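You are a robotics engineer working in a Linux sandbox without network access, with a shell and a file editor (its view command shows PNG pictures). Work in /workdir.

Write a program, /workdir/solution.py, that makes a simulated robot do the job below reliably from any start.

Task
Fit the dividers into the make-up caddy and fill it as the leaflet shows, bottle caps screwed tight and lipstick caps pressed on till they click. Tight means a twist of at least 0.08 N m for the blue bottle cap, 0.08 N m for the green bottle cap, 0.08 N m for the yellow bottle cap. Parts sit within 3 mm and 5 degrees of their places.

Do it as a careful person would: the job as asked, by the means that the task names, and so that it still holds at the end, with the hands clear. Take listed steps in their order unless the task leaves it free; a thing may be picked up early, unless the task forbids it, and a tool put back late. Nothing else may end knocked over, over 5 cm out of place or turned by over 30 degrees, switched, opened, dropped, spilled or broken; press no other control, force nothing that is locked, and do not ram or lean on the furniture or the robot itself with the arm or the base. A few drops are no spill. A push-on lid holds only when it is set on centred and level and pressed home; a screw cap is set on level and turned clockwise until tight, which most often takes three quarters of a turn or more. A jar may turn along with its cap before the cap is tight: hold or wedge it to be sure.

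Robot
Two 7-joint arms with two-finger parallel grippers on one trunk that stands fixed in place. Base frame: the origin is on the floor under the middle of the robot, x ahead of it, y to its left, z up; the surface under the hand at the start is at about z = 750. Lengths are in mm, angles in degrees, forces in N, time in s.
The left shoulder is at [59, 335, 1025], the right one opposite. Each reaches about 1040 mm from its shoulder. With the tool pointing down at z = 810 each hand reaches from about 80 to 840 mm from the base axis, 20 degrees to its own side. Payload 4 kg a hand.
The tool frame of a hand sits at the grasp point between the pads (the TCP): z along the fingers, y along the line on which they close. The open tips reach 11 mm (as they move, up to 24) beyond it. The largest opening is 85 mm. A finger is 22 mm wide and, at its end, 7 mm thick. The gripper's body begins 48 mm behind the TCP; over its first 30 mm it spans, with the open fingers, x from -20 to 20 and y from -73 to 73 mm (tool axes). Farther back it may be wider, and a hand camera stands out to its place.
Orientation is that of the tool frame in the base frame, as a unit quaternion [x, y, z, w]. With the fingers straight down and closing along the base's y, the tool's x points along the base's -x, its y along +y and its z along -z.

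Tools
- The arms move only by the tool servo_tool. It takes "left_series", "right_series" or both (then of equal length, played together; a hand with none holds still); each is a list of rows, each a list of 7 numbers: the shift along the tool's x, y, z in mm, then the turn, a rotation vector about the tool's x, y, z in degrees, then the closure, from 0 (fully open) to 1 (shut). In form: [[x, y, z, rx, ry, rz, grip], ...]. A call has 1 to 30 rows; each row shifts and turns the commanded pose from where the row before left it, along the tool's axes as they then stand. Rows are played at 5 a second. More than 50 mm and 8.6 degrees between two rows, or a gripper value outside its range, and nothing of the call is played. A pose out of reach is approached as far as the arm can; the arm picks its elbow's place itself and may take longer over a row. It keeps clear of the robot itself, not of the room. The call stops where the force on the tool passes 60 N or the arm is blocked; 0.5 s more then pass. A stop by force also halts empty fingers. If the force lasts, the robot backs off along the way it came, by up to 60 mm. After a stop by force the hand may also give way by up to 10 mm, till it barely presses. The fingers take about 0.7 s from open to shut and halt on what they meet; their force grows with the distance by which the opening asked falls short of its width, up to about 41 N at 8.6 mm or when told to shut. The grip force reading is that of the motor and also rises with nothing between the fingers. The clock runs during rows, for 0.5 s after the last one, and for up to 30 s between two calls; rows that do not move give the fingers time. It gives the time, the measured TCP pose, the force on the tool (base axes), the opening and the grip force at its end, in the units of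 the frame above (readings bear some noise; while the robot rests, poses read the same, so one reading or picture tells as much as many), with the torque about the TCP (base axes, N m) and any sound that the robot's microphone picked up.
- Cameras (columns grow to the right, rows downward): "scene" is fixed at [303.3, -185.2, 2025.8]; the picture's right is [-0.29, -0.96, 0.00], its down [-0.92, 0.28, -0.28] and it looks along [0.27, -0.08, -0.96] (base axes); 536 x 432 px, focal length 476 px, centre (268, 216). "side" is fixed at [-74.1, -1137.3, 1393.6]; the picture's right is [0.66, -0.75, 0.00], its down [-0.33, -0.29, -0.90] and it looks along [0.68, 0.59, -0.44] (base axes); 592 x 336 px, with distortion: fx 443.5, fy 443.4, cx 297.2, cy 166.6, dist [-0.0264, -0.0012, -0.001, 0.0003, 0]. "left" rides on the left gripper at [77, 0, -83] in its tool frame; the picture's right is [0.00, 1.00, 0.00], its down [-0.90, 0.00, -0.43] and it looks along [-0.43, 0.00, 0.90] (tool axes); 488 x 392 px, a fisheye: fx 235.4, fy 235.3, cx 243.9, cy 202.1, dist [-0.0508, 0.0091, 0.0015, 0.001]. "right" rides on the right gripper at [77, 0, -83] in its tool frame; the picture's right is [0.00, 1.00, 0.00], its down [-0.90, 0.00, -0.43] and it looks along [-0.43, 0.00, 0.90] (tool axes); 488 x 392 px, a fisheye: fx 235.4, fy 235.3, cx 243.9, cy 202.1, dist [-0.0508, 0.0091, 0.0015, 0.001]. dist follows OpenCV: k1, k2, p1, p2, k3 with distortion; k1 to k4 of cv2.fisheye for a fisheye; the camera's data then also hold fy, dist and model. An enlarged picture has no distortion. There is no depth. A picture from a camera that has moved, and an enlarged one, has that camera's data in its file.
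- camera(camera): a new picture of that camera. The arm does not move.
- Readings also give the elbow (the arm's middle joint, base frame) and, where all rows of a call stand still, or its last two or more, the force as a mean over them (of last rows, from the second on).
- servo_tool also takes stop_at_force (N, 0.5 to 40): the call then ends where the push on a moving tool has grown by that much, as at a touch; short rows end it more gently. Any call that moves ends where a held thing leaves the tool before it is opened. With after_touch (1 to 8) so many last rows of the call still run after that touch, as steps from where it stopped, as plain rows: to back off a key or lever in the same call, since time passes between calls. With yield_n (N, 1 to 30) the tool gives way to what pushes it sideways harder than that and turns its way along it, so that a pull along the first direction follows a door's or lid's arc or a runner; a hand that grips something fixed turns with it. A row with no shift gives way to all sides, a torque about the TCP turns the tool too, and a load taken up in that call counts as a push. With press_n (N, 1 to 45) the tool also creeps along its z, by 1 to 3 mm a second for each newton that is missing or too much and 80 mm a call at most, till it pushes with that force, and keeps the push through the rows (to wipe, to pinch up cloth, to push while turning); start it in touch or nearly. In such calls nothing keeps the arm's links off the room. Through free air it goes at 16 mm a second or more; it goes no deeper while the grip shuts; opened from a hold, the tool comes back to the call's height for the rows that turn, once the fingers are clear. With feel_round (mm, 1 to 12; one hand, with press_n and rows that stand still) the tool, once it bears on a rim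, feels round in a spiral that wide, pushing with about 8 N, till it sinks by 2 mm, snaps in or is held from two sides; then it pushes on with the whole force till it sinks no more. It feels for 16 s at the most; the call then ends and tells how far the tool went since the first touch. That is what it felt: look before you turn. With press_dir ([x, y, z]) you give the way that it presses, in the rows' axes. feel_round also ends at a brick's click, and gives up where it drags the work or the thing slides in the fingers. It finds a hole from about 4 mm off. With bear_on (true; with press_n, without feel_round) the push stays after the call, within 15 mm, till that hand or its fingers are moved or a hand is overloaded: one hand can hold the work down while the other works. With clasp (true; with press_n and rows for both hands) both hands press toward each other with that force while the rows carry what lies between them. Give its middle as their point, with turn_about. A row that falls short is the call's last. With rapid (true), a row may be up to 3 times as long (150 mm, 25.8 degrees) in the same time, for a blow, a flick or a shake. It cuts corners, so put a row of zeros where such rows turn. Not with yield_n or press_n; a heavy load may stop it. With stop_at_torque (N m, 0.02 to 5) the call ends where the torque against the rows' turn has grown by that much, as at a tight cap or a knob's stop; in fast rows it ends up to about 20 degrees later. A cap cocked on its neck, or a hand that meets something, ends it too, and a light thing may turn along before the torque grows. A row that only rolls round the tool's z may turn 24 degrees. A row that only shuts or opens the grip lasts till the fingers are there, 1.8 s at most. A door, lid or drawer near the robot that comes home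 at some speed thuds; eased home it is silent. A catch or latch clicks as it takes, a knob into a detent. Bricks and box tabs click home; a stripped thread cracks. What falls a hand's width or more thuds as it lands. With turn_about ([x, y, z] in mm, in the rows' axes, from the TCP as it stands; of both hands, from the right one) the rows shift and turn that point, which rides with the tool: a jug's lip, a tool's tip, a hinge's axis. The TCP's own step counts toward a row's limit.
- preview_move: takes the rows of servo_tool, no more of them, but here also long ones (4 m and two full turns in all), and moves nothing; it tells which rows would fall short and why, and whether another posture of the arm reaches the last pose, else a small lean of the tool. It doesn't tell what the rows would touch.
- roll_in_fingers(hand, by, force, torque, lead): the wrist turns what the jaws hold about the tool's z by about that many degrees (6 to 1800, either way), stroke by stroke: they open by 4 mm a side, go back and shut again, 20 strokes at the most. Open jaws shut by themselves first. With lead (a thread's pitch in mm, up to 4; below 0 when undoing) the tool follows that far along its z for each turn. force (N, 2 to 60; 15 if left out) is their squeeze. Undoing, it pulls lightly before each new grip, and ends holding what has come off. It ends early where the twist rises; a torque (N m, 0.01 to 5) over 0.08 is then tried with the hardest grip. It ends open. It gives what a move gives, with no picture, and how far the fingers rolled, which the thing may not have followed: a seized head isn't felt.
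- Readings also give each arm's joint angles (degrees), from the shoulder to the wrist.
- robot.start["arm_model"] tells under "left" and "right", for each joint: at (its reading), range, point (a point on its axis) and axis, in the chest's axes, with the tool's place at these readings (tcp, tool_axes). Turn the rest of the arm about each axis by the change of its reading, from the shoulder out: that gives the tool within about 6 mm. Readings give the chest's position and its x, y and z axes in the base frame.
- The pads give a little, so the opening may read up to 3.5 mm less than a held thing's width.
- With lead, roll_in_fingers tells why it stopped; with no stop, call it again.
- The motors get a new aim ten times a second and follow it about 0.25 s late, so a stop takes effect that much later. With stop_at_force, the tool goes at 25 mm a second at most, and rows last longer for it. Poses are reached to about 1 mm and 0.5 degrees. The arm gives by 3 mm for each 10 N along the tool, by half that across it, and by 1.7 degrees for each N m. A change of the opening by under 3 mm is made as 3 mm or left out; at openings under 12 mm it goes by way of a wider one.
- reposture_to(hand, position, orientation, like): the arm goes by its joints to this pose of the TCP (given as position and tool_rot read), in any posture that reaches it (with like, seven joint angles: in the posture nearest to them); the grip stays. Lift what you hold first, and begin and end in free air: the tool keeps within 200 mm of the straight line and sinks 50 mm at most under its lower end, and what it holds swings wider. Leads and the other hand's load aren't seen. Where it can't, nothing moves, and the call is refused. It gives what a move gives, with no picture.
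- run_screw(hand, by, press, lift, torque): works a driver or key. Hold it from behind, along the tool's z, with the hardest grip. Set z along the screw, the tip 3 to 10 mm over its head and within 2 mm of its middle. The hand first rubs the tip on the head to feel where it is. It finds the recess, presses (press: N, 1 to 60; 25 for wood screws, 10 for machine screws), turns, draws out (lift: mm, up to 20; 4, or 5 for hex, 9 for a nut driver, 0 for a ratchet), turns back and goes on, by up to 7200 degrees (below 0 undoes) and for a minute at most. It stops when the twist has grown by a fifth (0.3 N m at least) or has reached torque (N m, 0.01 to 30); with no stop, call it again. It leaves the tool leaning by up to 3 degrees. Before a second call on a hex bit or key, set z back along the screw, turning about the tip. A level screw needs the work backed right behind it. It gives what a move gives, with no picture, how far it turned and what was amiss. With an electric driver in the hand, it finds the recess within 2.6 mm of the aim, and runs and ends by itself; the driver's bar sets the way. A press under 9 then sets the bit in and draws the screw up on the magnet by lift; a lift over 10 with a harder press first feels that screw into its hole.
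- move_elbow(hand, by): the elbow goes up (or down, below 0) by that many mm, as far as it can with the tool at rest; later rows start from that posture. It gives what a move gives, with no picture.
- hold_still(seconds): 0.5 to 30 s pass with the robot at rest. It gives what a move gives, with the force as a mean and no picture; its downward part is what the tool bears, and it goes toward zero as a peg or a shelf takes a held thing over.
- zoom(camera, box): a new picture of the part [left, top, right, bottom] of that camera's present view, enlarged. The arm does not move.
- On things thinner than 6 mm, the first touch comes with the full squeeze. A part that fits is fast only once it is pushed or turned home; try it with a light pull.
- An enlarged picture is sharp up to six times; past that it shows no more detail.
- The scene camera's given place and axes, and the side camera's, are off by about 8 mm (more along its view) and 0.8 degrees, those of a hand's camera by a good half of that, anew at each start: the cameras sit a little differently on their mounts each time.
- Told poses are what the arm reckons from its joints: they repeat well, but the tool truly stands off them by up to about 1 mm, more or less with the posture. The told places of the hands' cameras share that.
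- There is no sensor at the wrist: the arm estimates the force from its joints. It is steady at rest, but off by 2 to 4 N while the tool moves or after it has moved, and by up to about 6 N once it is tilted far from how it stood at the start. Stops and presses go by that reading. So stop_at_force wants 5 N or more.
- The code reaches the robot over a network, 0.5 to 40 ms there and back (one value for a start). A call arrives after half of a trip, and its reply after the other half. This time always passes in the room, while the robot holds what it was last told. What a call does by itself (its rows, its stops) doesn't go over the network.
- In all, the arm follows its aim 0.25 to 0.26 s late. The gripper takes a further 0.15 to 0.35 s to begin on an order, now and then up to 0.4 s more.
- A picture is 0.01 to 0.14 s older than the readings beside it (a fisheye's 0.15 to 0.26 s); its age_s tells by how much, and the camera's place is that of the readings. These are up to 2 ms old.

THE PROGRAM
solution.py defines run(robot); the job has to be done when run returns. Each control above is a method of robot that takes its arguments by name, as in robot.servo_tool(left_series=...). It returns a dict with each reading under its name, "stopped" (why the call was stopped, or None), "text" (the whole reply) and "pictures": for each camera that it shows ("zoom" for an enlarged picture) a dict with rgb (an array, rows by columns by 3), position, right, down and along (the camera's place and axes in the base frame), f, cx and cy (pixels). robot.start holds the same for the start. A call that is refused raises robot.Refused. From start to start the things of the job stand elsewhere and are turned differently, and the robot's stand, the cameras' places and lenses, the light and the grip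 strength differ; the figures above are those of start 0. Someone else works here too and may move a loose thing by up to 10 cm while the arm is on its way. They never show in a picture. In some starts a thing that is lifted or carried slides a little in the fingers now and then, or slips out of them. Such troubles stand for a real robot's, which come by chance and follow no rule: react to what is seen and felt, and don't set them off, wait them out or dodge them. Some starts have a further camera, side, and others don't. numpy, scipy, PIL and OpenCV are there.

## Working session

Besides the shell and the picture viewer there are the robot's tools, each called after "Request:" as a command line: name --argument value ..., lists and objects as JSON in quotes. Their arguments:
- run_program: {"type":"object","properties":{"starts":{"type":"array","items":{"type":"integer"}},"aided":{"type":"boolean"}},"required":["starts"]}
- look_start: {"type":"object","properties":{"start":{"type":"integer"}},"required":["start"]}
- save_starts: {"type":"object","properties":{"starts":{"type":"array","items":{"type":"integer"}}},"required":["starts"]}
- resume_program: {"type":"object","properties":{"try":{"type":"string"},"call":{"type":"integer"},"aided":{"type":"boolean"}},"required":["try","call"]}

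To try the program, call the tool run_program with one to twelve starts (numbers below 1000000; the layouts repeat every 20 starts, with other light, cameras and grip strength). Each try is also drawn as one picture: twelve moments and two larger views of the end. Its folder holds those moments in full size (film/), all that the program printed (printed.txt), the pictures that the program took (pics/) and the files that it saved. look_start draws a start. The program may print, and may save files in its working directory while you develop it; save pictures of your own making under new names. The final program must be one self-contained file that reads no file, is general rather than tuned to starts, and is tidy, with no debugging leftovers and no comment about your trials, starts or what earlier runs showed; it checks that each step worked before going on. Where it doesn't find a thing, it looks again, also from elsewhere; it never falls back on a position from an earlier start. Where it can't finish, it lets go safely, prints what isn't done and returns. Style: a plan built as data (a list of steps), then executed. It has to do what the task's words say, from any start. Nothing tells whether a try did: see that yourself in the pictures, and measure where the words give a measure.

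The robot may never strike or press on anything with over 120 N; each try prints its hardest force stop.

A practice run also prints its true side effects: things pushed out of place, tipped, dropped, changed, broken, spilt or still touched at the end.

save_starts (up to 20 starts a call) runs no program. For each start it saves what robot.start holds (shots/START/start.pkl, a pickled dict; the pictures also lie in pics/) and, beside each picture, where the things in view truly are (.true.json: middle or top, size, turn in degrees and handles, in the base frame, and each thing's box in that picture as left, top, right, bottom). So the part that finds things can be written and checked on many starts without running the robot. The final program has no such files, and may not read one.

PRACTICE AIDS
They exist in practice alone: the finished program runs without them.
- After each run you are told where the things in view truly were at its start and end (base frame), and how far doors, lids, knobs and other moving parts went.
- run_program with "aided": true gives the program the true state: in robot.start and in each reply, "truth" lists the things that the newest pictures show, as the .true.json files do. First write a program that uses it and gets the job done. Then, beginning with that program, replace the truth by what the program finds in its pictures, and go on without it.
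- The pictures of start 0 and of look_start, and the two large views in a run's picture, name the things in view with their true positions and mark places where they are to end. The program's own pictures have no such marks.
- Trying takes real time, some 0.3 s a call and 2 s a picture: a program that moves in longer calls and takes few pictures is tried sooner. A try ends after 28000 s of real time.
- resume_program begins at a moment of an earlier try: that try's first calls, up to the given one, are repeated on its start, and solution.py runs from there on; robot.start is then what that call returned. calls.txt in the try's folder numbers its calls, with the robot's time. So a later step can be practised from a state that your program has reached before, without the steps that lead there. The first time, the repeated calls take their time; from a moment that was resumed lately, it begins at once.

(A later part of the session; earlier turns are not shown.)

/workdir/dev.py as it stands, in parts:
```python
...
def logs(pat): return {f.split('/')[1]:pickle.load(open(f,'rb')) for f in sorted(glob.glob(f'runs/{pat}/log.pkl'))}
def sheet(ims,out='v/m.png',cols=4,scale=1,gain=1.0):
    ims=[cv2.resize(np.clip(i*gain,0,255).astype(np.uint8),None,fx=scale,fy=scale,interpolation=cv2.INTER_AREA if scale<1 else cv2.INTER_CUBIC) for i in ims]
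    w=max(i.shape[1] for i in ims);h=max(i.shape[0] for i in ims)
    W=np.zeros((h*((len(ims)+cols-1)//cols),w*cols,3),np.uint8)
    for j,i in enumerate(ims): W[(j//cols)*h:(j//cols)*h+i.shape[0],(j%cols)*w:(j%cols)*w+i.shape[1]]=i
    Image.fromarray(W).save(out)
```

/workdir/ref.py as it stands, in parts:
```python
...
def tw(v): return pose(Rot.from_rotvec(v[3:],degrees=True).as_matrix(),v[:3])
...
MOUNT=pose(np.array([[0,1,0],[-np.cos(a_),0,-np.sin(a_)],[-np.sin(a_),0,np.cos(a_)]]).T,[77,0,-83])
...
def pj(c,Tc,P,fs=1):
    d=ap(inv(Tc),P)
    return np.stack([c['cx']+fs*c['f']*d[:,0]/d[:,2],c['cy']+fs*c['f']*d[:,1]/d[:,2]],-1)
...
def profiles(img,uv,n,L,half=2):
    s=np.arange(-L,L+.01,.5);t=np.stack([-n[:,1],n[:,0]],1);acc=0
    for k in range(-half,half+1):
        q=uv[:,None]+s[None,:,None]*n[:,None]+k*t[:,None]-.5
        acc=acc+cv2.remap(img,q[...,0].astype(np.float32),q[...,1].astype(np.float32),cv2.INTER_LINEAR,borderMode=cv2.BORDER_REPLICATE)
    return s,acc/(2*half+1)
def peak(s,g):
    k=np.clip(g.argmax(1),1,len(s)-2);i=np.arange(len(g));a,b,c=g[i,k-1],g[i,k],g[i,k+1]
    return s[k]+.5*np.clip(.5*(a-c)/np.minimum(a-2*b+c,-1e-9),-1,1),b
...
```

Request:
run_program --starts '[7,10,13,8,12,5,21,17]' --aided true

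```text
start 7: the program ran to its end; ended at 159 s after 106 calls; force stops 0; side effects: none; picture: runs/011_start7/film.png
truly, at the start (base frame, mm): cream make-up caddy middle [613.0, 119.0, 775.0], turned -80.0 degrees; long pink divider middle [758.0, 319.0, 780.0], turned -90.0 degrees; short pink divider middle [758.0, 271.0, 780.0], turned -90.0 degrees; short pink divider middle [758.0, 223.0, 780.0], turned -90.0 degrees; red lipstick middle [833.0, 84.0, 791.0], turned -136.0 degrees; orange lipstick middle [590.0, -41.0, 791.0], turned 157.0 degrees; purple lipstick middle [651.0, 246.0, 791.0], turned -100.0 degrees; blue lotion bottle middle [870.0, -310.0, 789.0], turned 53.0 degrees; green lotion bottle middle [557.0, -164.0, 792.0], turned -73.0 degrees; yellow lotion bottle middle [723.0, -240.0, 792.0], turned 49.0 degrees; red lipstick cap middle [635.0, -209.0, 773.0], turned 104.0 degrees; orange lipstick cap middle [700.0, -100.0, 773.0], turned -134.0 degrees; purple lipstick cap middle [567.0, -228.0, 773.0], turned -133.0 degrees; blue bottle cap middle [751.0, 100.0, 766.0], turned -57.0 degrees; green bottle cap middle [646.0, -103.0, 766.0], turned 99.0 degrees; yellow bottle cap middle [835.0, -201.0, 766.0], turned -63.0 degrees
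truly, at the end (base frame, mm): cream make-up caddy middle [380.0, -1.0, 769.0], turned -90.0 degrees; long pink divider middle [758.0, 319.0, 780.0], turned -90.0 degrees; short pink divider middle [758.0, 271.0, 780.0], turned -90.0 degrees; short pink divider middle [758.0, 223.0, 780.0], turned -90.0 degrees; red lipstick middle [833.0, 84.0, 791.0], turned -136.0 degrees; orange lipstick middle [590.0, -41.0, 791.0], turned 157.0 degrees; purple lipstick middle [651.0, 246.0, 791.0], turned -100.0 degrees; blue lotion bottle middle [870.0, -310.0, 789.0], turned 53.0 degrees; green lotion bottle middle [557.0, -164.0, 792.0], turned -73.0 degrees; yellow lotion bottle middle [723.0, -240.0, 792.0], turned 49.0 degrees; red lipstick cap middle [635.0, -209.0, 773.0], turned 104.0 degrees; orange lipstick cap middle [700.0, -100.0, 773.0], turned -134.0 degrees; purple lipstick cap middle [567.0, -228.0, 773.0], turned -133.0 degrees; blue bottle cap middle [751.0, 100.0, 766.0], turned -57.0 degrees; green bottle cap middle [646.0, -103.0, 766.0], turned 99.0 degrees; yellow bottle cap middle [835.0, -201.0, 766.0], turned -63.0 degrees

start 10: the program ran to its end; ended at 183 s after 124 calls; force stops 0; side effects: none; picture: runs/011_start10/film.png
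truly, at the start (base frame, mm): cream make-up caddy middle [509.0, 46.0, 775.0], turned 176.0 degrees; long pink divider middle [669.0, 363.0, 780.0], turned -90.0 degrees; short pink divider middle [669.0, 315.0, 780.0], turned -90.0 degrees; short pink divider middle [669.0, 267.0, 780.0], turned -90.0 degrees; red lipstick middle [704.0, 54.0, 791.0], turned -20.0 degrees; orange lipstick middle [722.0, 209.0, 791.0], turned -50.0 degrees; purple lipstick middle [513.0, 139.0, 791.0], turned -176.0 degrees; blue lotion bottle middle [654.0, -90.0, 792.0], turned 107.0 degrees; green lotion bottle middle [561.0, -254.0, 792.0], turned 32.0 degrees; yellow lotion bottle middle [540.0, -101.0, 792.0], turned 126.0 degrees; red lipstick cap middle [548.0, -294.0, 767.0], turned 10.0 degrees; orange lipstick cap middle [635.0, -1.0, 773.0], turned 51.0 degrees; purple lipstick cap middle [694.0, -276.0, 773.0], turned 90.0 degrees; blue bottle cap middle [744.0, -108.0, 766.0], turned 167.0 degrees; green bottle cap middle [669.0, 124.0, 766.0], turned -113.0 degrees; yellow bottle cap middle [759.0, -220.0, 764.0], turned -79.0 degrees
truly, at the end (base frame, mm): cream make-up caddy middle [380.0, 0.0, 769.0], turned 90.0 degrees; long pink divider middle [669.0, 363.0, 780.0], turned -90.0 degrees; short pink divider middle [669.0, 315.0, 780.0], turned -90.0 degrees; short pink divider middle [669.0, 267.0, 780.0], turned -90.0 degrees; red lipstick middle [704.0, 54.0, 791.0], turned -20.0 degrees; orange lipstick middle [722.0, 209.0, 791.0], turned -50.0 degrees; purple lipstick middle [513.0, 139.0, 791.0], turned -176.0 degrees; blue lotion bottle middle [654.0, -90.0, 792.0], turned 107.0 degrees; green lotion bottle middle [561.0, -254.0, 792.0], turned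 32.0 degrees; yellow lotion bottle middle [540.0, -101.0, 792.0], turned 126.0 degrees; red lipstick cap middle [548.0, -294.0, 767.0], turned 10.0 degrees; orange lipstick cap middle [635.0, -1.0, 773.0], turned 51.0 degrees; purple lipstick cap middle [694.0, -276.0, 773.0], turned 90.0 degrees; blue bottle cap middle [744.0, -108.0, 766.0], turned 167.0 degrees; green bottle cap middle [669.0, 124.0, 766.0], turned -113.0 degrees; yellow bottle cap middle [759.0, -220.0, 764.0], turned -79.0 degrees

start 13: the program ran to its end; ended at 135 s after 88 calls; force stops 0; side effects: none; picture: runs/011_start13/film.png
truly, at the start (base frame, mm): cream make-up caddy middle [642.0, 18.0, 775.0], turned -13.0 degrees; long pink divider middle [686.0, 242.0, 780.0], turned -87.0 degrees; short pink divider middle [688.0, 194.0, 780.0], turned -87.0 degrees; short pink divider middle [690.0, 146.0, 780.0], turned -87.0 degrees; red lipstick middle [541.0, 282.0, 791.0], turned 72.0 degrees; orange lipstick middle [611.0, 130.0, 791.0], turned -111.0 degrees; purple lipstick middle [765.0, 133.0, 791.0], turned 163.0 degrees; blue lotion bottle middle [555.0, -460.0, 766.0], turned -155.0 degrees; green lotion bottle middle [547.0, -180.0, 792.0], turned -134.0 degrees; yellow lotion bottle middle [757.0, -151.0, 792.0], turned 11.0 degrees; red lipstick cap middle [661.0, -349.0, 773.0], turned 106.0 degrees; orange lipstick cap middle [647.0, -242.0, 773.0], turned 39.0 degrees; purple lipstick cap middle [681.0, -89.0, 773.0], turned -141.0 degrees; blue bottle cap middle [755.0, -292.0, 766.0], turned 10.0 degrees; green bottle cap middle [496.0, 196.0, 766.0], turned 41.0 degrees; yellow bottle cap middle [535.0, 46.0, 766.0], turned -179.0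 degrees
truly, at the end (base frame, mm): cream make-up caddy middle [380.0, 0.0, 769.0], turned -90.0 degrees; long pink divider middle [686.0, 242.0, 780.0], turned -87.0 degrees; short pink divider middle [688.0, 194.0, 780.0], turned -87.0 degrees; short pink divider middle [690.0, 146.0, 780.0], turned -87.0 degrees; red lipstick middle [541.0, 282.0, 791.0], turned 72.0 degrees; orange lipstick middle [611.0, 130.0, 791.0], turned -111.0 degrees; purple lipstick middle [765.0, 133.0, 791.0], turned 163.0 degrees; blue lotion bottle middle [555.0, -460.0, 766.0], turned -155.0 degrees; green lotion bottle middle [547.0, -180.0, 792.0], turned -134.0 degrees; yellow lotion bottle middle [757.0, -151.0, 792.0], turned 11.0 degrees; red lipstick cap middle [661.0, -349.0, 773.0], turned 106.0 degrees; orange lipstick cap middle [647.0, -242.0, 773.0], turned 39.0 degrees; purple lipstick cap middle [681.0, -89.0, 773.0], turned -141.0 degrees; blue bottle cap middle [755.0, -292.0, 766.0], turned 10.0 degrees; green bottle cap middle [496.0, 196.0, 766.0], turned 41.0 degrees; yellow bottle cap middle [535.0, 46.0, 766.0], turned -179.0 degrees

start 8: the program ran to its end; ended at 158 s after 106 calls; force stops 0; side effects: none; picture: runs/011_start8/film.png
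truly, at the start (base frame, mm): cream make-up caddy middle [566.0, -127.0, 775.0], turned 106.0 degrees; long pink divider middle [739.0, 242.0, 780.0], turned -87.0 degrees; short pink divider middle [742.0, 194.0, 780.0], turned -87.0 degrees; short pink divider middle [744.0, 146.0, 780.0], turned -87.0 degrees; red lipstick middle [570.0, 53.0, 791.0], turned -57.0 degrees; orange lipstick middle [816.0, 14.0, 791.0], turned 13.0 degrees; purple lipstick middle [543.0, 200.0, 791.0], turned 31.0 degrees; blue lotion bottle middle [706.0, -93.0, 792.0], turned -23.0 degrees; green lotion bottle middle [713.0, -249.0, 792.0], turned 18.0 degrees; yellow lotion bottle middle [802.0, -299.0, 792.0], turned -166.0 degrees; red lipstick cap middle [725.0, -309.0, 773.0], turned -18.0 degrees; orange lipstick cap middle [682.0, 102.0, 773.0], turned 150.0 degrees; purple lipstick cap middle [568.0, -393.0, 773.0], turned -57.0 degrees; blue bottle cap middle [730.0, 49.0, 766.0], turned 138.0 degrees; green bottle cap middle [833.0, -35.0, 766.0], turned 12.0 degrees; yellow bottle cap middle [717.0, -146.0, 766.0], turned 45.0 degrees
truly, at the end (base frame, mm): cream make-up caddy middle [380.0, 0.0, 769.0], turned 90.0 degrees; long pink divider middle [739.0, 242.0, 780.0], turned -87.0 degrees; short pink divider middle [742.0, 194.0, 780.0], turned -87.0 degrees; short pink divider middle [744.0, 146.0, 780.0], turned -87.0 degrees; red lipstick middle [570.0, 53.0, 791.0], turned -57.0 degrees; orange lipstick middle [816.0, 14.0, 791.0], turned 13.0 degrees; purple lipstick middle [543.0, 200.0, 791.0], turned 31.0 degrees; blue lotion bottle middle [706.0, -93.0, 792.0], turned -23.0 degrees; green lotion bottle middle [713.0, -249.0, 792.0], turned 18.0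 degrees; yellow lotion bottle middle [802.0, -299.0, 792.0], turned -166.0 degrees; red lipstick cap middle [725.0, -309.0, 773.0], turned -18.0 degrees; orange lipstick cap middle [682.0, 102.0, 773.0], turned 150.0 degrees; purple lipstick cap middle [568.0, -393.0, 773.0], turned -57.0 degrees; blue bottle cap middle [730.0, 49.0, 766.0], turned 138.0 degrees; green bottle cap middle [833.0, -35.0, 766.0], turned 12.0 degrees; yellow bottle cap middle [717.0, -146.0, 766.0], turned 45.0 degrees

start 12: the program ran to its end; ended at 179 s after 124 calls; force stops 0; side effects: none; picture: runs/011_start12/film.png
truly, at the start (base frame, mm): cream make-up caddy middle [546.0, 19.0, 775.0], turned -165.0 degrees; long pink divider middle [719.0, 310.0, 780.0], turned -88.0 degrees; short pink divider middle [720.0, 262.0, 780.0], turned -88.0 degrees; short pink divider middle [722.0, 214.0, 780.0], turned -88.0 degrees; red lipstick middle [730.0, -3.0, 791.0], turned 167.0 degrees; orange lipstick middle [549.0, 334.0, 791.0], turned 117.0 degrees; purple lipstick middle [546.0, 217.0, 791.0], turned -91.0 degrees; blue lotion bottle middle [698.0, -250.0, 792.0], turned -171.0 degrees; green lotion bottle middle [870.0, -256.0, 786.0], turned 32.0 degrees; yellow lotion bottle middle [606.0, -212.0, 792.0], turned -93.0 degrees; red lipstick cap middle [627.0, -83.0, 773.0], turned 143.0 degrees; orange lipstick cap middle [704.0, 89.0, 773.0], turned -169.0 degrees; purple lipstick cap middle [614.0, -306.0, 773.0], turned -94.0 degrees; blue bottle cap middle [566.0, 122.0, 766.0], turned 45.0 degrees; green bottle cap middle [681.0, -156.0, 766.0], turned 40.0 degrees; yellow bottle cap middle [549.0, 265.0, 766.0], turned 10.0 degrees
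truly, at the end (base frame, mm): cream make-up caddy middle [380.0, 0.0, 769.0], turned -90.0 degrees; long pink divider middle [719.0, 310.0, 780.0], turned -88.0 degrees; short pink divider middle [720.0, 262.0, 780.0], turned -88.0 degrees; short pink divider middle [722.0, 214.0, 780.0], turned -88.0 degrees; red lipstick middle [730.0, -3.0, 791.0], turned 167.0 degrees; orange lipstick middle [549.0, 334.0, 791.0], turned 117.0 degrees; purple lipstick middle [546.0, 217.0, 791.0], turned -91.0 degrees; blue lotion bottle middle [698.0, -250.0, 792.0], turned -171.0 degrees; green lotion bottle middle [870.0, -256.0, 786.0], turned 32.0 degrees; yellow lotion bottle middle [606.0, -212.0, 792.0], turned -93.0 degrees; red lipstick cap middle [627.0, -83.0, 773.0], turned 143.0 degrees; orange lipstick cap middle [704.0, 89.0, 773.0], turned -169.0 degrees; purple lipstick cap middle [614.0, -306.0, 773.0], turned -94.0 degrees; blue bottle cap middle [566.0, 122.0, 766.0], turned 45.0 degrees; green bottle cap middle [681.0, -156.0, 766.0], turned 40.0 degrees; yellow bottle cap middle [549.0, 265.0, 766.0], turned 10.0 degrees

start 5: the program ran to its end; ended at 157 s after 106 calls; force stops 0; side effects: none; picture: runs/011_start5/film.png
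truly, at the start (base frame, mm): cream make-up caddy middle [635.0, -91.0, 775.0], turned 99.0 degrees; long pink divider middle [699.0, 153.0, 780.0], turned -89.0 degrees; short pink divider middle [700.0, 105.0, 780.0], turned -89.0 degrees; short pink divider middle [701.0, 57.0, 780.0], turned -89.0 degrees; red lipstick middle [604.0, -200.0, 791.0], turned -164.0 degrees; orange lipstick middle [528.0, 64.0, 791.0], turned 80.0 degrees; purple lipstick middle [533.0, 204.0, 791.0], turned -48.0 degrees; blue lotion bottle middle [626.0, -311.0, 792.0], turned -99.0 degrees; green lotion bottle middle [532.0, -426.0, 792.0], turned -137.0 degrees; yellow lotion bottle middle [758.0, -28.0, 792.0], turned -104.0 degrees; red lipstick cap middle [531.0, -488.0, 773.0], turned -102.0 degrees; orange lipstick cap middle [695.0, -252.0, 773.0], turned 122.0 degrees; purple lipstick cap middle [513.0, -183.0, 773.0], turned -129.0 degrees; blue bottle cap middle [530.0, -275.0, 766.0], turned -133.0 degrees; green bottle cap middle [682.0, -376.0, 766.0], turned -176.0 degrees; yellow bottle cap middle [511.0, -20.0, 766.0], turned -138.0 degrees
truly, at the end (base frame, mm): cream make-up caddy middle [380.0, 0.0, 769.0], turned 90.0 degrees; long pink divider middle [699.0, 153.0, 780.0], turned -89.0 degrees; short pink divider middle [700.0, 105.0, 780.0], turned -89.0 degrees; short pink divider middle [701.0, 57.0, 780.0], turned -89.0 degrees; red lipstick middle [604.0, -200.0, 791.0], turned -164.0 degrees; orange lipstick middle [528.0, 64.0, 791.0], turned 80.0 degrees; purple lipstick middle [533.0, 204.0, 791.0], turned -48.0 degrees; blue lotion bottle middle [626.0, -311.0, 792.0], turned -99.0 degrees; green lotion bottle middle [532.0, -426.0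, 792.0], turned -137.0 degrees; yellow lotion bottle middle [758.0, -28.0, 792.0], turned -104.0 degrees; red lipstick cap middle [531.0, -488.0, 773.0], turned -102.0 degrees; orange lipstick cap middle [695.0, -252.0, 773.0], turned 122.0 degrees; purple lipstick cap middle [513.0, -183.0, 773.0], turned -129.0 degrees; blue bottle cap middle [530.0, -275.0, 766.0], turned -133.0 degrees; green bottle cap middle [682.0, -376.0, 766.0], turned -176.0 degrees; yellow bottle cap middle [511.0, -20.0, 766.0], turned -138.0 degrees

start 21: the program ran to its end; ended at 183 s after 124 calls; force stops 0; side effects: none; picture: runs/011_start21/film.png
truly, at the start (base frame, mm): cream make-up caddy middle [598.0, 24.0, 775.0], turned -89.0 degrees; long pink divider middle [689.0, 318.0, 780.0], turned -89.0 degrees; short pink divider middle [690.0, 270.0, 780.0], turned -89.0 degrees; short pink divider middle [690.0, 222.0, 780.0], turned -89.0 degrees; red lipstick middle [576.0, 224.0, 791.0], turned -169.0 degrees; orange lipstick middle [750.0, 357.0, 791.0], turned -142.0 degrees; purple lipstick middle [751.0, 128.0, 791.0], turned 20.0 degrees; blue lotion bottle middle [759.0, -125.0, 792.0], turned -16.0 degrees; green lotion bottle middle [503.0, -114.0, 792.0], turned -119.0 degrees; yellow lotion bottle middle [549.0, -228.0, 792.0], turned -123.0 degrees; red lipstick cap middle [661.0, -184.0, 773.0], turned -22.0 degrees; orange lipstick cap middle [762.0, -183.0, 773.0], turned 29.0 degrees; purple lipstick cap middle [672.0, 37.0, 773.0], turned 1.0 degrees; blue bottle cap middle [508.0, -25.0, 766.0], turned 76.0 degrees; green bottle cap middle [497.0, 33.0, 766.0], turned 44.0 degrees; yellow bottle cap middle [691.0, 122.0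, 766.0], turned -76.0 degrees
truly, at the end (base frame, mm): cream make-up caddy middle [378.0, 1.0, 769.0], turned -90.0 degrees; long pink divider middle [689.0, 318.0, 780.0], turned -89.0 degrees; short pink divider middle [690.0, 270.0, 780.0], turned -89.0 degrees; short pink divider middle [690.0, 222.0, 780.0], turned -89.0 degrees; red lipstick middle [576.0, 224.0, 791.0], turned -169.0 degrees; orange lipstick middle [750.0, 357.0, 791.0], turned -142.0 degrees; purple lipstick middle [751.0, 128.0, 791.0], turned 20.0 degrees; blue lotion bottle middle [759.0, -125.0, 792.0], turned -16.0 degrees; green lotion bottle middle [503.0, -114.0, 792.0], turned -119.0 degrees; yellow lotion bottle middle [549.0, -228.0, 792.0], turned -123.0 degrees; red lipstick cap middle [661.0, -184.0, 773.0], turned -22.0 degrees; orange lipstick cap middle [762.0, -183.0, 773.0], turned 29.0 degrees; purple lipstick cap middle [672.0, 37.0, 773.0], turned 1.0 degrees; blue bottle cap middle [508.0, -25.0, 766.0], turned 76.0 degrees; green bottle cap middle [497.0, 33.0, 766.0], turned 44.0 degrees; yellow bottle cap middle [691.0, 122.0, 766.0], turned -76.0 degrees

start 17: the program crashed; ended at 68 s after 52 calls; force stops 0; side effects: none; picture: runs/011_start17/film.png
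truly, at the start (base frame, mm): cream make-up caddy middle [508.0, -91.0, 775.0], turned 43.0 degrees; long pink divider middle [722.0, 241.0, 780.0], turned -91.0 degrees; short pink divider middle [721.0, 193.0, 780.0], turned -91.0 degrees; short pink divider middle [721.0, 145.0, 780.0], turned -91.0 degrees; red lipstick middle [806.0, 283.0, 791.0], turned 112.0 degrees; orange lipstick middle [518.0, 171.0, 791.0], turned -170.0 degrees; purple lipstick middle [580.0, 73.0, 791.0], turned 69.0 degrees; blue lotion bottle middle [699.0, -287.0, 792.0], turned -64.0 degrees; green lotion bottle middle [630.0, -367.0, 792.0], turned 152.0 degrees; yellow lotion bottle middle [636.0, -127.0, 792.0], turned 172.0 degrees; red lipstick cap middle [707.0, -49.0, 773.0], turned 74.0 degrees; orange lipstick cap middle [728.0, -392.0, 773.0], turned 68.0 degrees; purple lipstick cap middle [544.0, -336.0, 773.0], turned 171.0 degrees; blue bottle cap middle [655.0, 185.0, 766.0], turned -21.0 degrees; green bottle cap middle [792.0, 65.0, 766.0], turned -63.0 degrees; yellow bottle cap middle [641.0, -213.0, 766.0], turned -121.0 degrees
truly, at the end (base frame, mm): cream make-up caddy middle [508.0, -91.0, 775.0], turned 43.0 degrees; long pink divider middle [722.0, 241.0, 780.0], turned -91.0 degrees; short pink divider middle [721.0, 193.0, 780.0], turned -91.0 degrees; short pink divider middle [721.0, 145.0, 780.0], turned -91.0 degrees; red lipstick middle [806.0, 283.0, 791.0], turned 112.0 degrees; orange lipstick middle [518.0, 171.0, 791.0], turned -170.0 degrees; purple lipstick middle [580.0, 73.0, 791.0], turned 69.0 degrees; blue lotion bottle middle [699.0, -287.0, 792.0], turned -64.0 degrees; green lotion bottle middle [630.0, -367.0, 792.0],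 turned 152.0 degrees; yellow lotion bottle middle [636.0, -127.0, 792.0], turned 172.0 degrees; red lipstick cap middle [707.0, -49.0, 773.0], turned 74.0 degrees; orange lipstick cap middle [728.0, -392.0, 773.0], turned 68.0 degrees; purple lipstick cap middle [544.0, -336.0, 773.0], turned 171.0 degrees; blue bottle cap middle [655.0, 185.0, 766.0], turned -21.0 degrees; green bottle cap middle [792.0, 65.0, 766.0], turned -63.0 degrees; yellow bottle cap middle [641.0, -213.0, 766.0], turned -121.0 degrees
short right [ 500. -110.  960.] (-90, 0)
Traceback (most recent call last):
  File "solution.py", line 53, in run
    a.go(h,[590,30 if m>0 else -110,960],180*m,15); a.shot(h,None,'survey')
    ~~~~^^^^^^^^^^^^^^^^^^^^^^^^^^^^^^^^^^^^^^^^^^
  File "solution.py", line 24, in go
    s.rows(h,rows,**kw); s.yt[h]=(yaw,tilt); s.cmd[h]=(p,q)
    ~~~~~~^^^^^^^^^^^^^
  File "solution.py", line 13, in rows
    s.last=s.r.servo_tool(**{h+'_series':rows[k:k+30]},**kw)
           ~~~~~~~~~~~~~~^^^^^^^^^^^^^^^^^^^^^^^^^^^^^^^^^^^
Refused: row 1 steps farther than a row can; nothing moved
```

```bash
cd /workdir; cat > fing.py <<'E'
from ref import *
names='xp zp yv yp zv xf zf yg zr hh'.split()
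G0=np.array([10,-48,8,17,-50,10.1,10.1,1.4,-26.5,0.])
def segs(g,h):
    xp,zp,yv,yp,zv,xf,zf,yg,zr,hh=g;zt=11;h=h+hh
    L=lambda a,b,s:np.array(a)*(1-s)+np.array(b)*s
    S=[((6,h,zt),(-6,h,zt),(0,-1,0.)),((-11,h,zt-6),(-11,h,zr+2),(0,-1,0)),((-11,h+1,zr),(-11,h+3.5,zr),(0,0,-1)),
       ((xf,h+1.5,zf),(xf,h+5,zf),(0,0,1)),((xp,yv+1,zp),(xp,yp-1,zp),(0,0,1)),(L((xp,0,zv),(xp,yv,zp),.25),L((xp,0,zv),(xp,yv,zp),.85),(0,0,1)),
       ((xp,yp,zp-.8),(xp,yp,zp-2.2),(0,1,0)),((11,h+yg,zt-6),(11,h+yg,zr+2),(0,1,0)),((11,h+2.3,zr),(11,h+5.5,zr),(0,0,1))]
    n=[10,16,4,4,8,6,3,12,4]
    P=[];D=[];O=[];K=[]
    for m in (1,-1):
        for j,((a,b,o),k) in enumerate(zip(S,n)):
            for s in np.linspace(0,1,k): P.append(L(a,b,s)*[1,m,1]);D.append((np.array(b)-a)*[1,m,1]);O.append(np.array(o)*[1,m,1]);K.append(j)
    return np.array(P),np.array(D),np.array(O),np.array(K)
def measure(c,x,g,L):
    P,D,O,K=segs(g,42.6);Tc=MOUNT@tw(x[:6]);uv=pj(c,Tc,P);d=pj(c,Tc,P+.01*D)-uv;n=np.stack([d[:,1],-d[:,0]],1);n/=np.linalg.norm(n,axis=1)[:,None]
    n*=np.sign(((pj(c,Tc,P+.1*O)-uv)*n).sum(1))[:,None]
    s,p=profiles(c['rgb'].astype(np.float32).mean(2),uv,n,L+4,1)
    gr=gaussian_filter1d(p,1.5,axis=1,order=1)[:,8:-8]*2
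    off,st=peak(s[8:-8],gr)
    ok=(st>2)&(abs(off)<L-.4)
    if L>6: ok&=K<7
    return uv+off[:,None]*n,n,ok,K
def resid(c,x,g,q,n): return ((pj(c,MOUNT@tw(x[:6]),segs(g,42.6)[0])-q)*n).sum(1)+x[6]
def cal(c,g,x0=None):
    best=None
    for z in ((0,-8,8) if x0 is None else (0,)):
        x=np.array([0,0,z,0,0,0,0.]) if x0 is None else x0
        for L in ((50,30,15,8,4,3) if x0 is None else (4,3)):
            q,n,ok,K=measure(c,x,g,L);P=segs(g,42.6)[0]
            f=lambda x:np.r_[(((pj(c,MOUNT@tw(x[:6]),P)-q)*n).sum(1)+x[6])[ok],x/[4,4,8,.6,.6,.6,.5]*L/6]
            x=least_squares(f,x,loss='cauchy',f_scale=L/5,max_nfev=15).x
        r=resid(c,x,g,q,n);sc=(ok&(abs(r)<1.5)).sum()
        if best is None or sc>best[0]: best=(sc,x,q,n,ok,K,r)
    return best
if __name__=='__main__':
    A=logs('0*')
    cs=[(k,c) for k,L in A.items() for c in L if c['tag']=='finger' and c['read'][c['hand']+'_grip_width']>80]
    g=G0.copy();X=[None]*len(cs)
    for it in range(4):
        B=[cal(c,g,x if it>1 else None) for (k,c),x in zip(cs,X)];X=[b[1] for b in B]
        def f(v):
            P=segs(v[:10],42.6)[0];xs=v[10:].reshape(-1,7)
            return np.concatenate([np.r_[(((pj(c,MOUNT@tw(x[:6]),P)-b[2])*b[3]).sum(1)+x[6])[b[4]],x/[4,4,8,.6,.6,.6,.5]*.25] for (k,c),x,b in zip(cs,xs,B)]+[(v[:10]-G0)*[.1,.1,.1,.1,.1,1,1,.1,.1,3]])
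        o=least_squares(f,np.r_[g,np.ravel(X)],loss='cauchy',f_scale=.5,max_nfev=25);g=o.x[:10];X=list(o.x[10:].reshape(-1,7))
        print(dict(zip(names,g.round(2).tolist())),1.48*np.median(abs(o.fun)))
    B=[cal(c,g,x) for (k,c),x in zip(cs,X)]
    for (k,c),b in zip(cs,B): print(k,c['hand'],b[0],b[1],round(1.48*np.median(abs(b[6][b[4]])),2))
    X=np.array([b[1] for b in B]);print(X.mean(0),X.std(0))
    print([np.round([np.median(np.concatenate([b[6][b[4]&(b[5]==j)] for b in B])),np.std([np.median(b[6][(b[5]==j)]) for b in B])],2) for j in range(9)])
    pickle.dump(({(k,c['hand']):b[1] for (k,c),b in zip(cs,B)},g),open('cal.pkl','wb'))
    ims=[]
    for (k,c),b in list(zip(cs,B))[:4]:
        im=cv2.resize(c['rgb'],None,fx=2,fy=2)
        for u in pj(c,MOUNT@tw(b[1][:6]),segs(g,42.6)[0]): cv2.circle(im,tuple(int(v) for v in u*2),1,(255,0,0),-1)
        ims.append(im[100:760])
    sheet(ims,cols=2,gain=1.3,scale=.8)
E
time python3 fing.py
```

```text
{'xp': 10.01, 'zp': -48.45, 'yv': 7.9, 'yp': 16.63, 'zv': -50.58, 'xf': 10.1, 'zf': 10.1, 'yg': 1.6, 'zr': -26.48, 'hh': 0.06} 0.050932698443637396
{'xp': 10.01, 'zp': -48.46, 'yv': 7.89, 'yp': 16.85, 'zv': -50.58, 'xf': 9.8, 'zf': 9.23, 'yg': 1.6, 'zr': -26.47, 'hh': 0.06} 0.055964596213326806
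{'xp': 10.01, 'zp': -48.46, 'yv': 7.91, 'yp': 16.58, 'zv': -50.59, 'xf': 9.83, 'zf': 9.16, 'yg': 1.59, 'zr': -26.47, 'hh': 0.07} 0.056980145908017366
{'xp': 10.01, 'zp': -48.45, 'yv': 7.9, 'yp': 16.91, 'zv': -50.58, 'xf': 9.82, 'zf': 9.17, 'yg': 1.59, 'zr': -26.47, 'hh': 0.06} 0.056794833438605606
009_start11 left 126 [ 2.65 -0.93 -3.94 -0.01  0.13 -0.02 -0.17] 0.05
009_start11 right 126 [ 3.12  0.13 10.81  0.02  0.32  0.52 -0.16] 0.06
009_start15 left 124 [  3.92   1.59 -11.25  -0.46  -0.31  -0.35  -0.26] 0.07
009_start15 right 126 [-0.52 -0.44 -3.57 -0.79  0.14  0.18 -0.09] 0.04
009_start2 left 126 [-0.4   3.2   0.83  0.18 -0.38  0.23 -0.11] 0.06
009_start2 right 126 [-0.48 -2.29 -5.31 -0.16 -0.74 -0.01 -0.12] 0.05
011_start10 left 123 [ 1.1  -0.84  3.69 -0.15 -0.01  0.01 -0.19] 0.07
011_start10 right 125 [ 5.35  4.67  3.02 -0.15 -0.06 -0.08 -0.13] 0.06
011_start12 left 126 [-6.07 -2.01 -1.45 -0.03  0.34  0.06 -0.08] 0.05
011_start12 right 125 [-1.47  0.97 -8.44 -0.44 -0.31 -0.02 -0.26] 0.06
011_start13 left 126 [ 1.92 -0.25  2.64  0.27 -0.03 -0.26 -0.24] 0.06
011_start13 right 126 [-1.26 -1.45 -3.2  -0.41  0.4  -0.16 -0.4 ] 0.06
011_start21 left 126 [ 7.61 -3.1   5.68 -0.01  0.06 -0.22 -0.08] 0.05
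011_start21 right 126 [-1.78 -4.23 -3.31  0.15  0.16  0.3  -0.09] 0.04
011_start5 left 126 [-0.8   1.03 -0.96  0.03 -0.46  0.05 -0.17] 0.04
011_start5 right 126 [-8.26 -0.86 -1.29 -0.16 -0.16 -0.47 -0.21] 0.06
011_start7 left 125 [ 3.99  1.76 -1.09 -0.04  0.23 -0.   -0.17] 0.06
011_start7 right 126 [ 0.19  5.61  0.02  0.29  0.14  0.05 -0.18] 0.05
011_start8 left 126 [-2.18 -0.31  2.58  0.2  -0.35  0.58 -0.28] 0.06
011_start8 right 126 [ 3.5  -1.41  0.08 -0.02  0.2   0.05 -0.15] 0.06
[ 0.51  0.04 -0.72 -0.08 -0.03  0.02 -0.18] [3.64 2.39 4.78 0.27 0.3  0.25 0.08]
[array([-0.  ,  0.01]), array([0.  , 0.01]), array([0.01, 0.04]), array([-0.05,  0.09]), array([-0.01,  0.03]), array([0.02, 0.03]), array([1.08, 1.01]), array([0.  , 0.03]), array([-0.  ,  0.12])]
real	0m46.323s
user	0m52.221s
sys	0m0.733s
```

```bash
cd /workdir && ls && wc -l *.py && cat base.py && cat dev.py && cat tr.py
```

```text
base.py
cal.pkl
dev.py
fing.py
mont.py
pics
ref.py
runs
shots
solution.py
start0
tr.py
v
   44 base.py
   36 dev.py
   58 fing.py
   14 mont.py
   84 ref.py
   91 solution.py
    9 tr.py
  336 total
import numpy as np, time, pickle
from scipy.spatial.transform import Rotation as Rot
def ori(yaw,tilt=0):
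    return Rot.from_euler('z',yaw,degrees=True)*Rot.from_quat([0,1,0,0])*Rot.from_euler('y',tilt,degrees=True)
class R:
    def __init__(s,robot):
        s.r=robot; s.last=robot.start; s.g={'left':0,'right':0}; s.yt={'left':(0,0),'right':(0,0)}
        s.cmd={h:s.pose(h) for h in s.g}; s.log=[]; s.txt=[]
    def pose(s,h): return np.array(s.last[h+'_position']),Rot.from_quat(s.last[h+'_tool_rot'])
    def rows(s,h,rows,**kw):
        rows=[[float(x) for x in r] for r in rows]
        for k in range(0,len(rows),30):
            s.last=s.r.servo_tool(**{h+'_series':rows[k:k+30]},**kw)
    def go(s,h,p,yaw,tilt=0,g=None,step=40,still=2,**kw):
        p0,q0=s.cmd[h]; p=np.array(p,float); y0,t0=s.yt[h]
        if g is not None: s.g[h]=g
        n=int(max(1,np.ceil(np.linalg.norm(p-p0)/step),np.ceil(np.hypot(yaw-y0,tilt-t0)/7)))
        rows=[];qq=q0
        for i in range(1,n+1):
            q=ori(y0+(yaw-y0)*i/n,t0+(tilt-t0)*i/n)
            rows.append(list(qq.inv().apply((p-p0)/n))+list((qq.inv()*q).as_rotvec(degrees=True))+[s.g[h]])
            qq=q
        rows+=[[0]*6+[s.g[h]]]*still
        s.rows(h,rows,**kw); s.yt[h]=(yaw,tilt); s.cmd[h]=(p,q)
        s.err(h,p,q,'go')
        if s.last['stopped'] or np.linalg.norm(s.pose(h)[0]-p)>3: s.cmd[h]=s.pose(h)
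    def grip(s,h,w):
        s.g[h]=float(np.clip(1-w/85.2,0,1)); s.rows(h,[[0]*6+[s.g[h]]])
    def err(s,h,p,q,tag):
        s.txt.append(str((tag,h,s.last['time'],s.last['stopped'],np.round(s.pose(h)[0]-p,1),np.round((q.inv()*s.pose(h)[1]).as_rotvec(degrees=True),2),s.last[h+'_joint angles'][6],s.last[h+'_grip_width'],s.last[h+'_ft_force'])))
        if np.linalg.norm(s.pose(h)[0]-p)>3 and not s.last['stopped']: print('short',h,p,s.yt[h])
    def shot(s,h,box=None,tag=''):
        s.last=s.r.hold_still(seconds=.5)
        o=s.r.zoom(camera=h,box=[int(b) for b in box]) if box is not None else s.r.camera(camera=h)
        c=o['pictures']['zoom' if box is not None else h]
        s.log.append(dict(c,hand=h,tag=tag,read={k:v for k,v in s.last.items() if k not in('pictures','text')}))
    def zoom(s,h,P,rad,tag=''):
        p,q=s.pose(h); d=q.inv().apply(np.array(P)-p)-[77,0,-83]
        x,y,z=d[1],d@[-.902,0,-.431],d@[-.431,0,.902]
        r=np.hypot(x,y);th=np.arctan2(r,z);td=th*(1-.0508*th**2+.0091*th**4)
        u,v=243.9+235.4*td*x/r,202.1+235.4*td*y/r; half=235*np.arcsin(min(.9,rad/np.linalg.norm(d)))
        s.shot(h,[max(0,u-half),max(0,v-half),min(488,u+half),min(392,v+half)],tag)
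    def save(s): open('moves.txt','w').write('\n'.join(s.txt)); pickle.dump(s.log,open('log.pkl','wb'))
def T(robot,name): return [t for t in robot.start['truth'] if t['name']==name]
import json,cv2,numpy as np
from PIL import Image
def load(f):
    d=json.load(open(f[:-4]+'.json'))
    for k in ('position','right','down','along','dist'):
        if k in d: d[k]=np.array(d[k],float)
    d['rgb']=np.array(Image.open(f).convert('RGB'))
    return d
def proj(c,P):
    d=np.asarray(P,float)-c['position']; x,y,z=d@c['right'],d@c['down'],d@c['along']
    if c.get('model')=='fisheye':
        r=np.hypot(x,y)+1e-9;th=np.arctan2(r,z);k=c['dist'];td=th*(1+k[0]*th**2+k[1]*th**4+k[2]*th**6+k[3]*th**8)
        return np.stack([c['cx']+c['f']*td*x/r,c['cy']+c['fy']*td*y/r],-1)
    return np.stack([c['cx']+c['f']*x/z,c['cy']+c['f']*y/z],-1)
def rect(c,o,ex,ey,w,h,s):
    u,v=np.meshgrid((np.arange(int(w*s))+.5)/s-w/2,(np.arange(int(h*s))+.5)/s-h/2)
    P=np.array(o)+u[...,None]*np.array(ex)+v[...,None]*np.array(ey)
    m=proj(c,P).astype(np.float32)
    return cv2.remap(c['rgb'],m[...,0]-.5,m[...,1]-.5,cv2.INTER_CUBIC)
def grid(im,s,step=10,gain=1.6):
    im=np.clip(im*gain,0,255).astype(np.uint8).copy();h,w=im.shape[:2]
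    for k in range(-30,31):
        x=int(w/2+k*step*s);y=int(h/2+k*step*s)
        for yy in range(0,h,6): 
            if 0<=x<w: im[yy,x]=(0,255,255) if k else (255,0,0)
        for xx in range(0,w,6): 
            if 0<=y<h: im[y,xx]=(0,255,255) if k else (255,0,0)
    return im
import pickle,glob
def logs(pat): return {f.split('/')[1]:pickle.load(open(f,'rb')) for f in sorted(glob.glob(f'runs/{pat}/log.pkl'))}
def sheet(ims,out='v/m.png',cols=4,scale=1,gain=1.0):
    ims=[cv2.resize(np.clip(i*gain,0,255).astype(np.uint8),None,fx=scale,fy=scale,interpolation=cv2.INTER_AREA if scale<1 else cv2.INTER_CUBIC) for i in ims]
    w=max(i.shape[1] for i in ims);h=max(i.shape[0] for i in ims)
    W=np.zeros((h*((len(ims)+cols-1)//cols),w*cols,3),np.uint8)
    for j,i in enumerate(ims): W[(j//cols)*h:(j//cols)*h+i.shape[0],(j%cols)*w:(j%cols)*w+i.shape[1]]=i
    Image.fromarray(W).save(out)
import json,pickle,numpy as np
def truth(i):
    T={}
    for c in ['scene','left','right','side']:
        try: f=json.load(open(f'/workdir/shots/{i}/pics/000_{c}.true.json'))
        except FileNotFoundError: continue
        for t in f['things']:
            T[(t['name'],tuple(t['centre']))]=t
    return list(T.values())
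```

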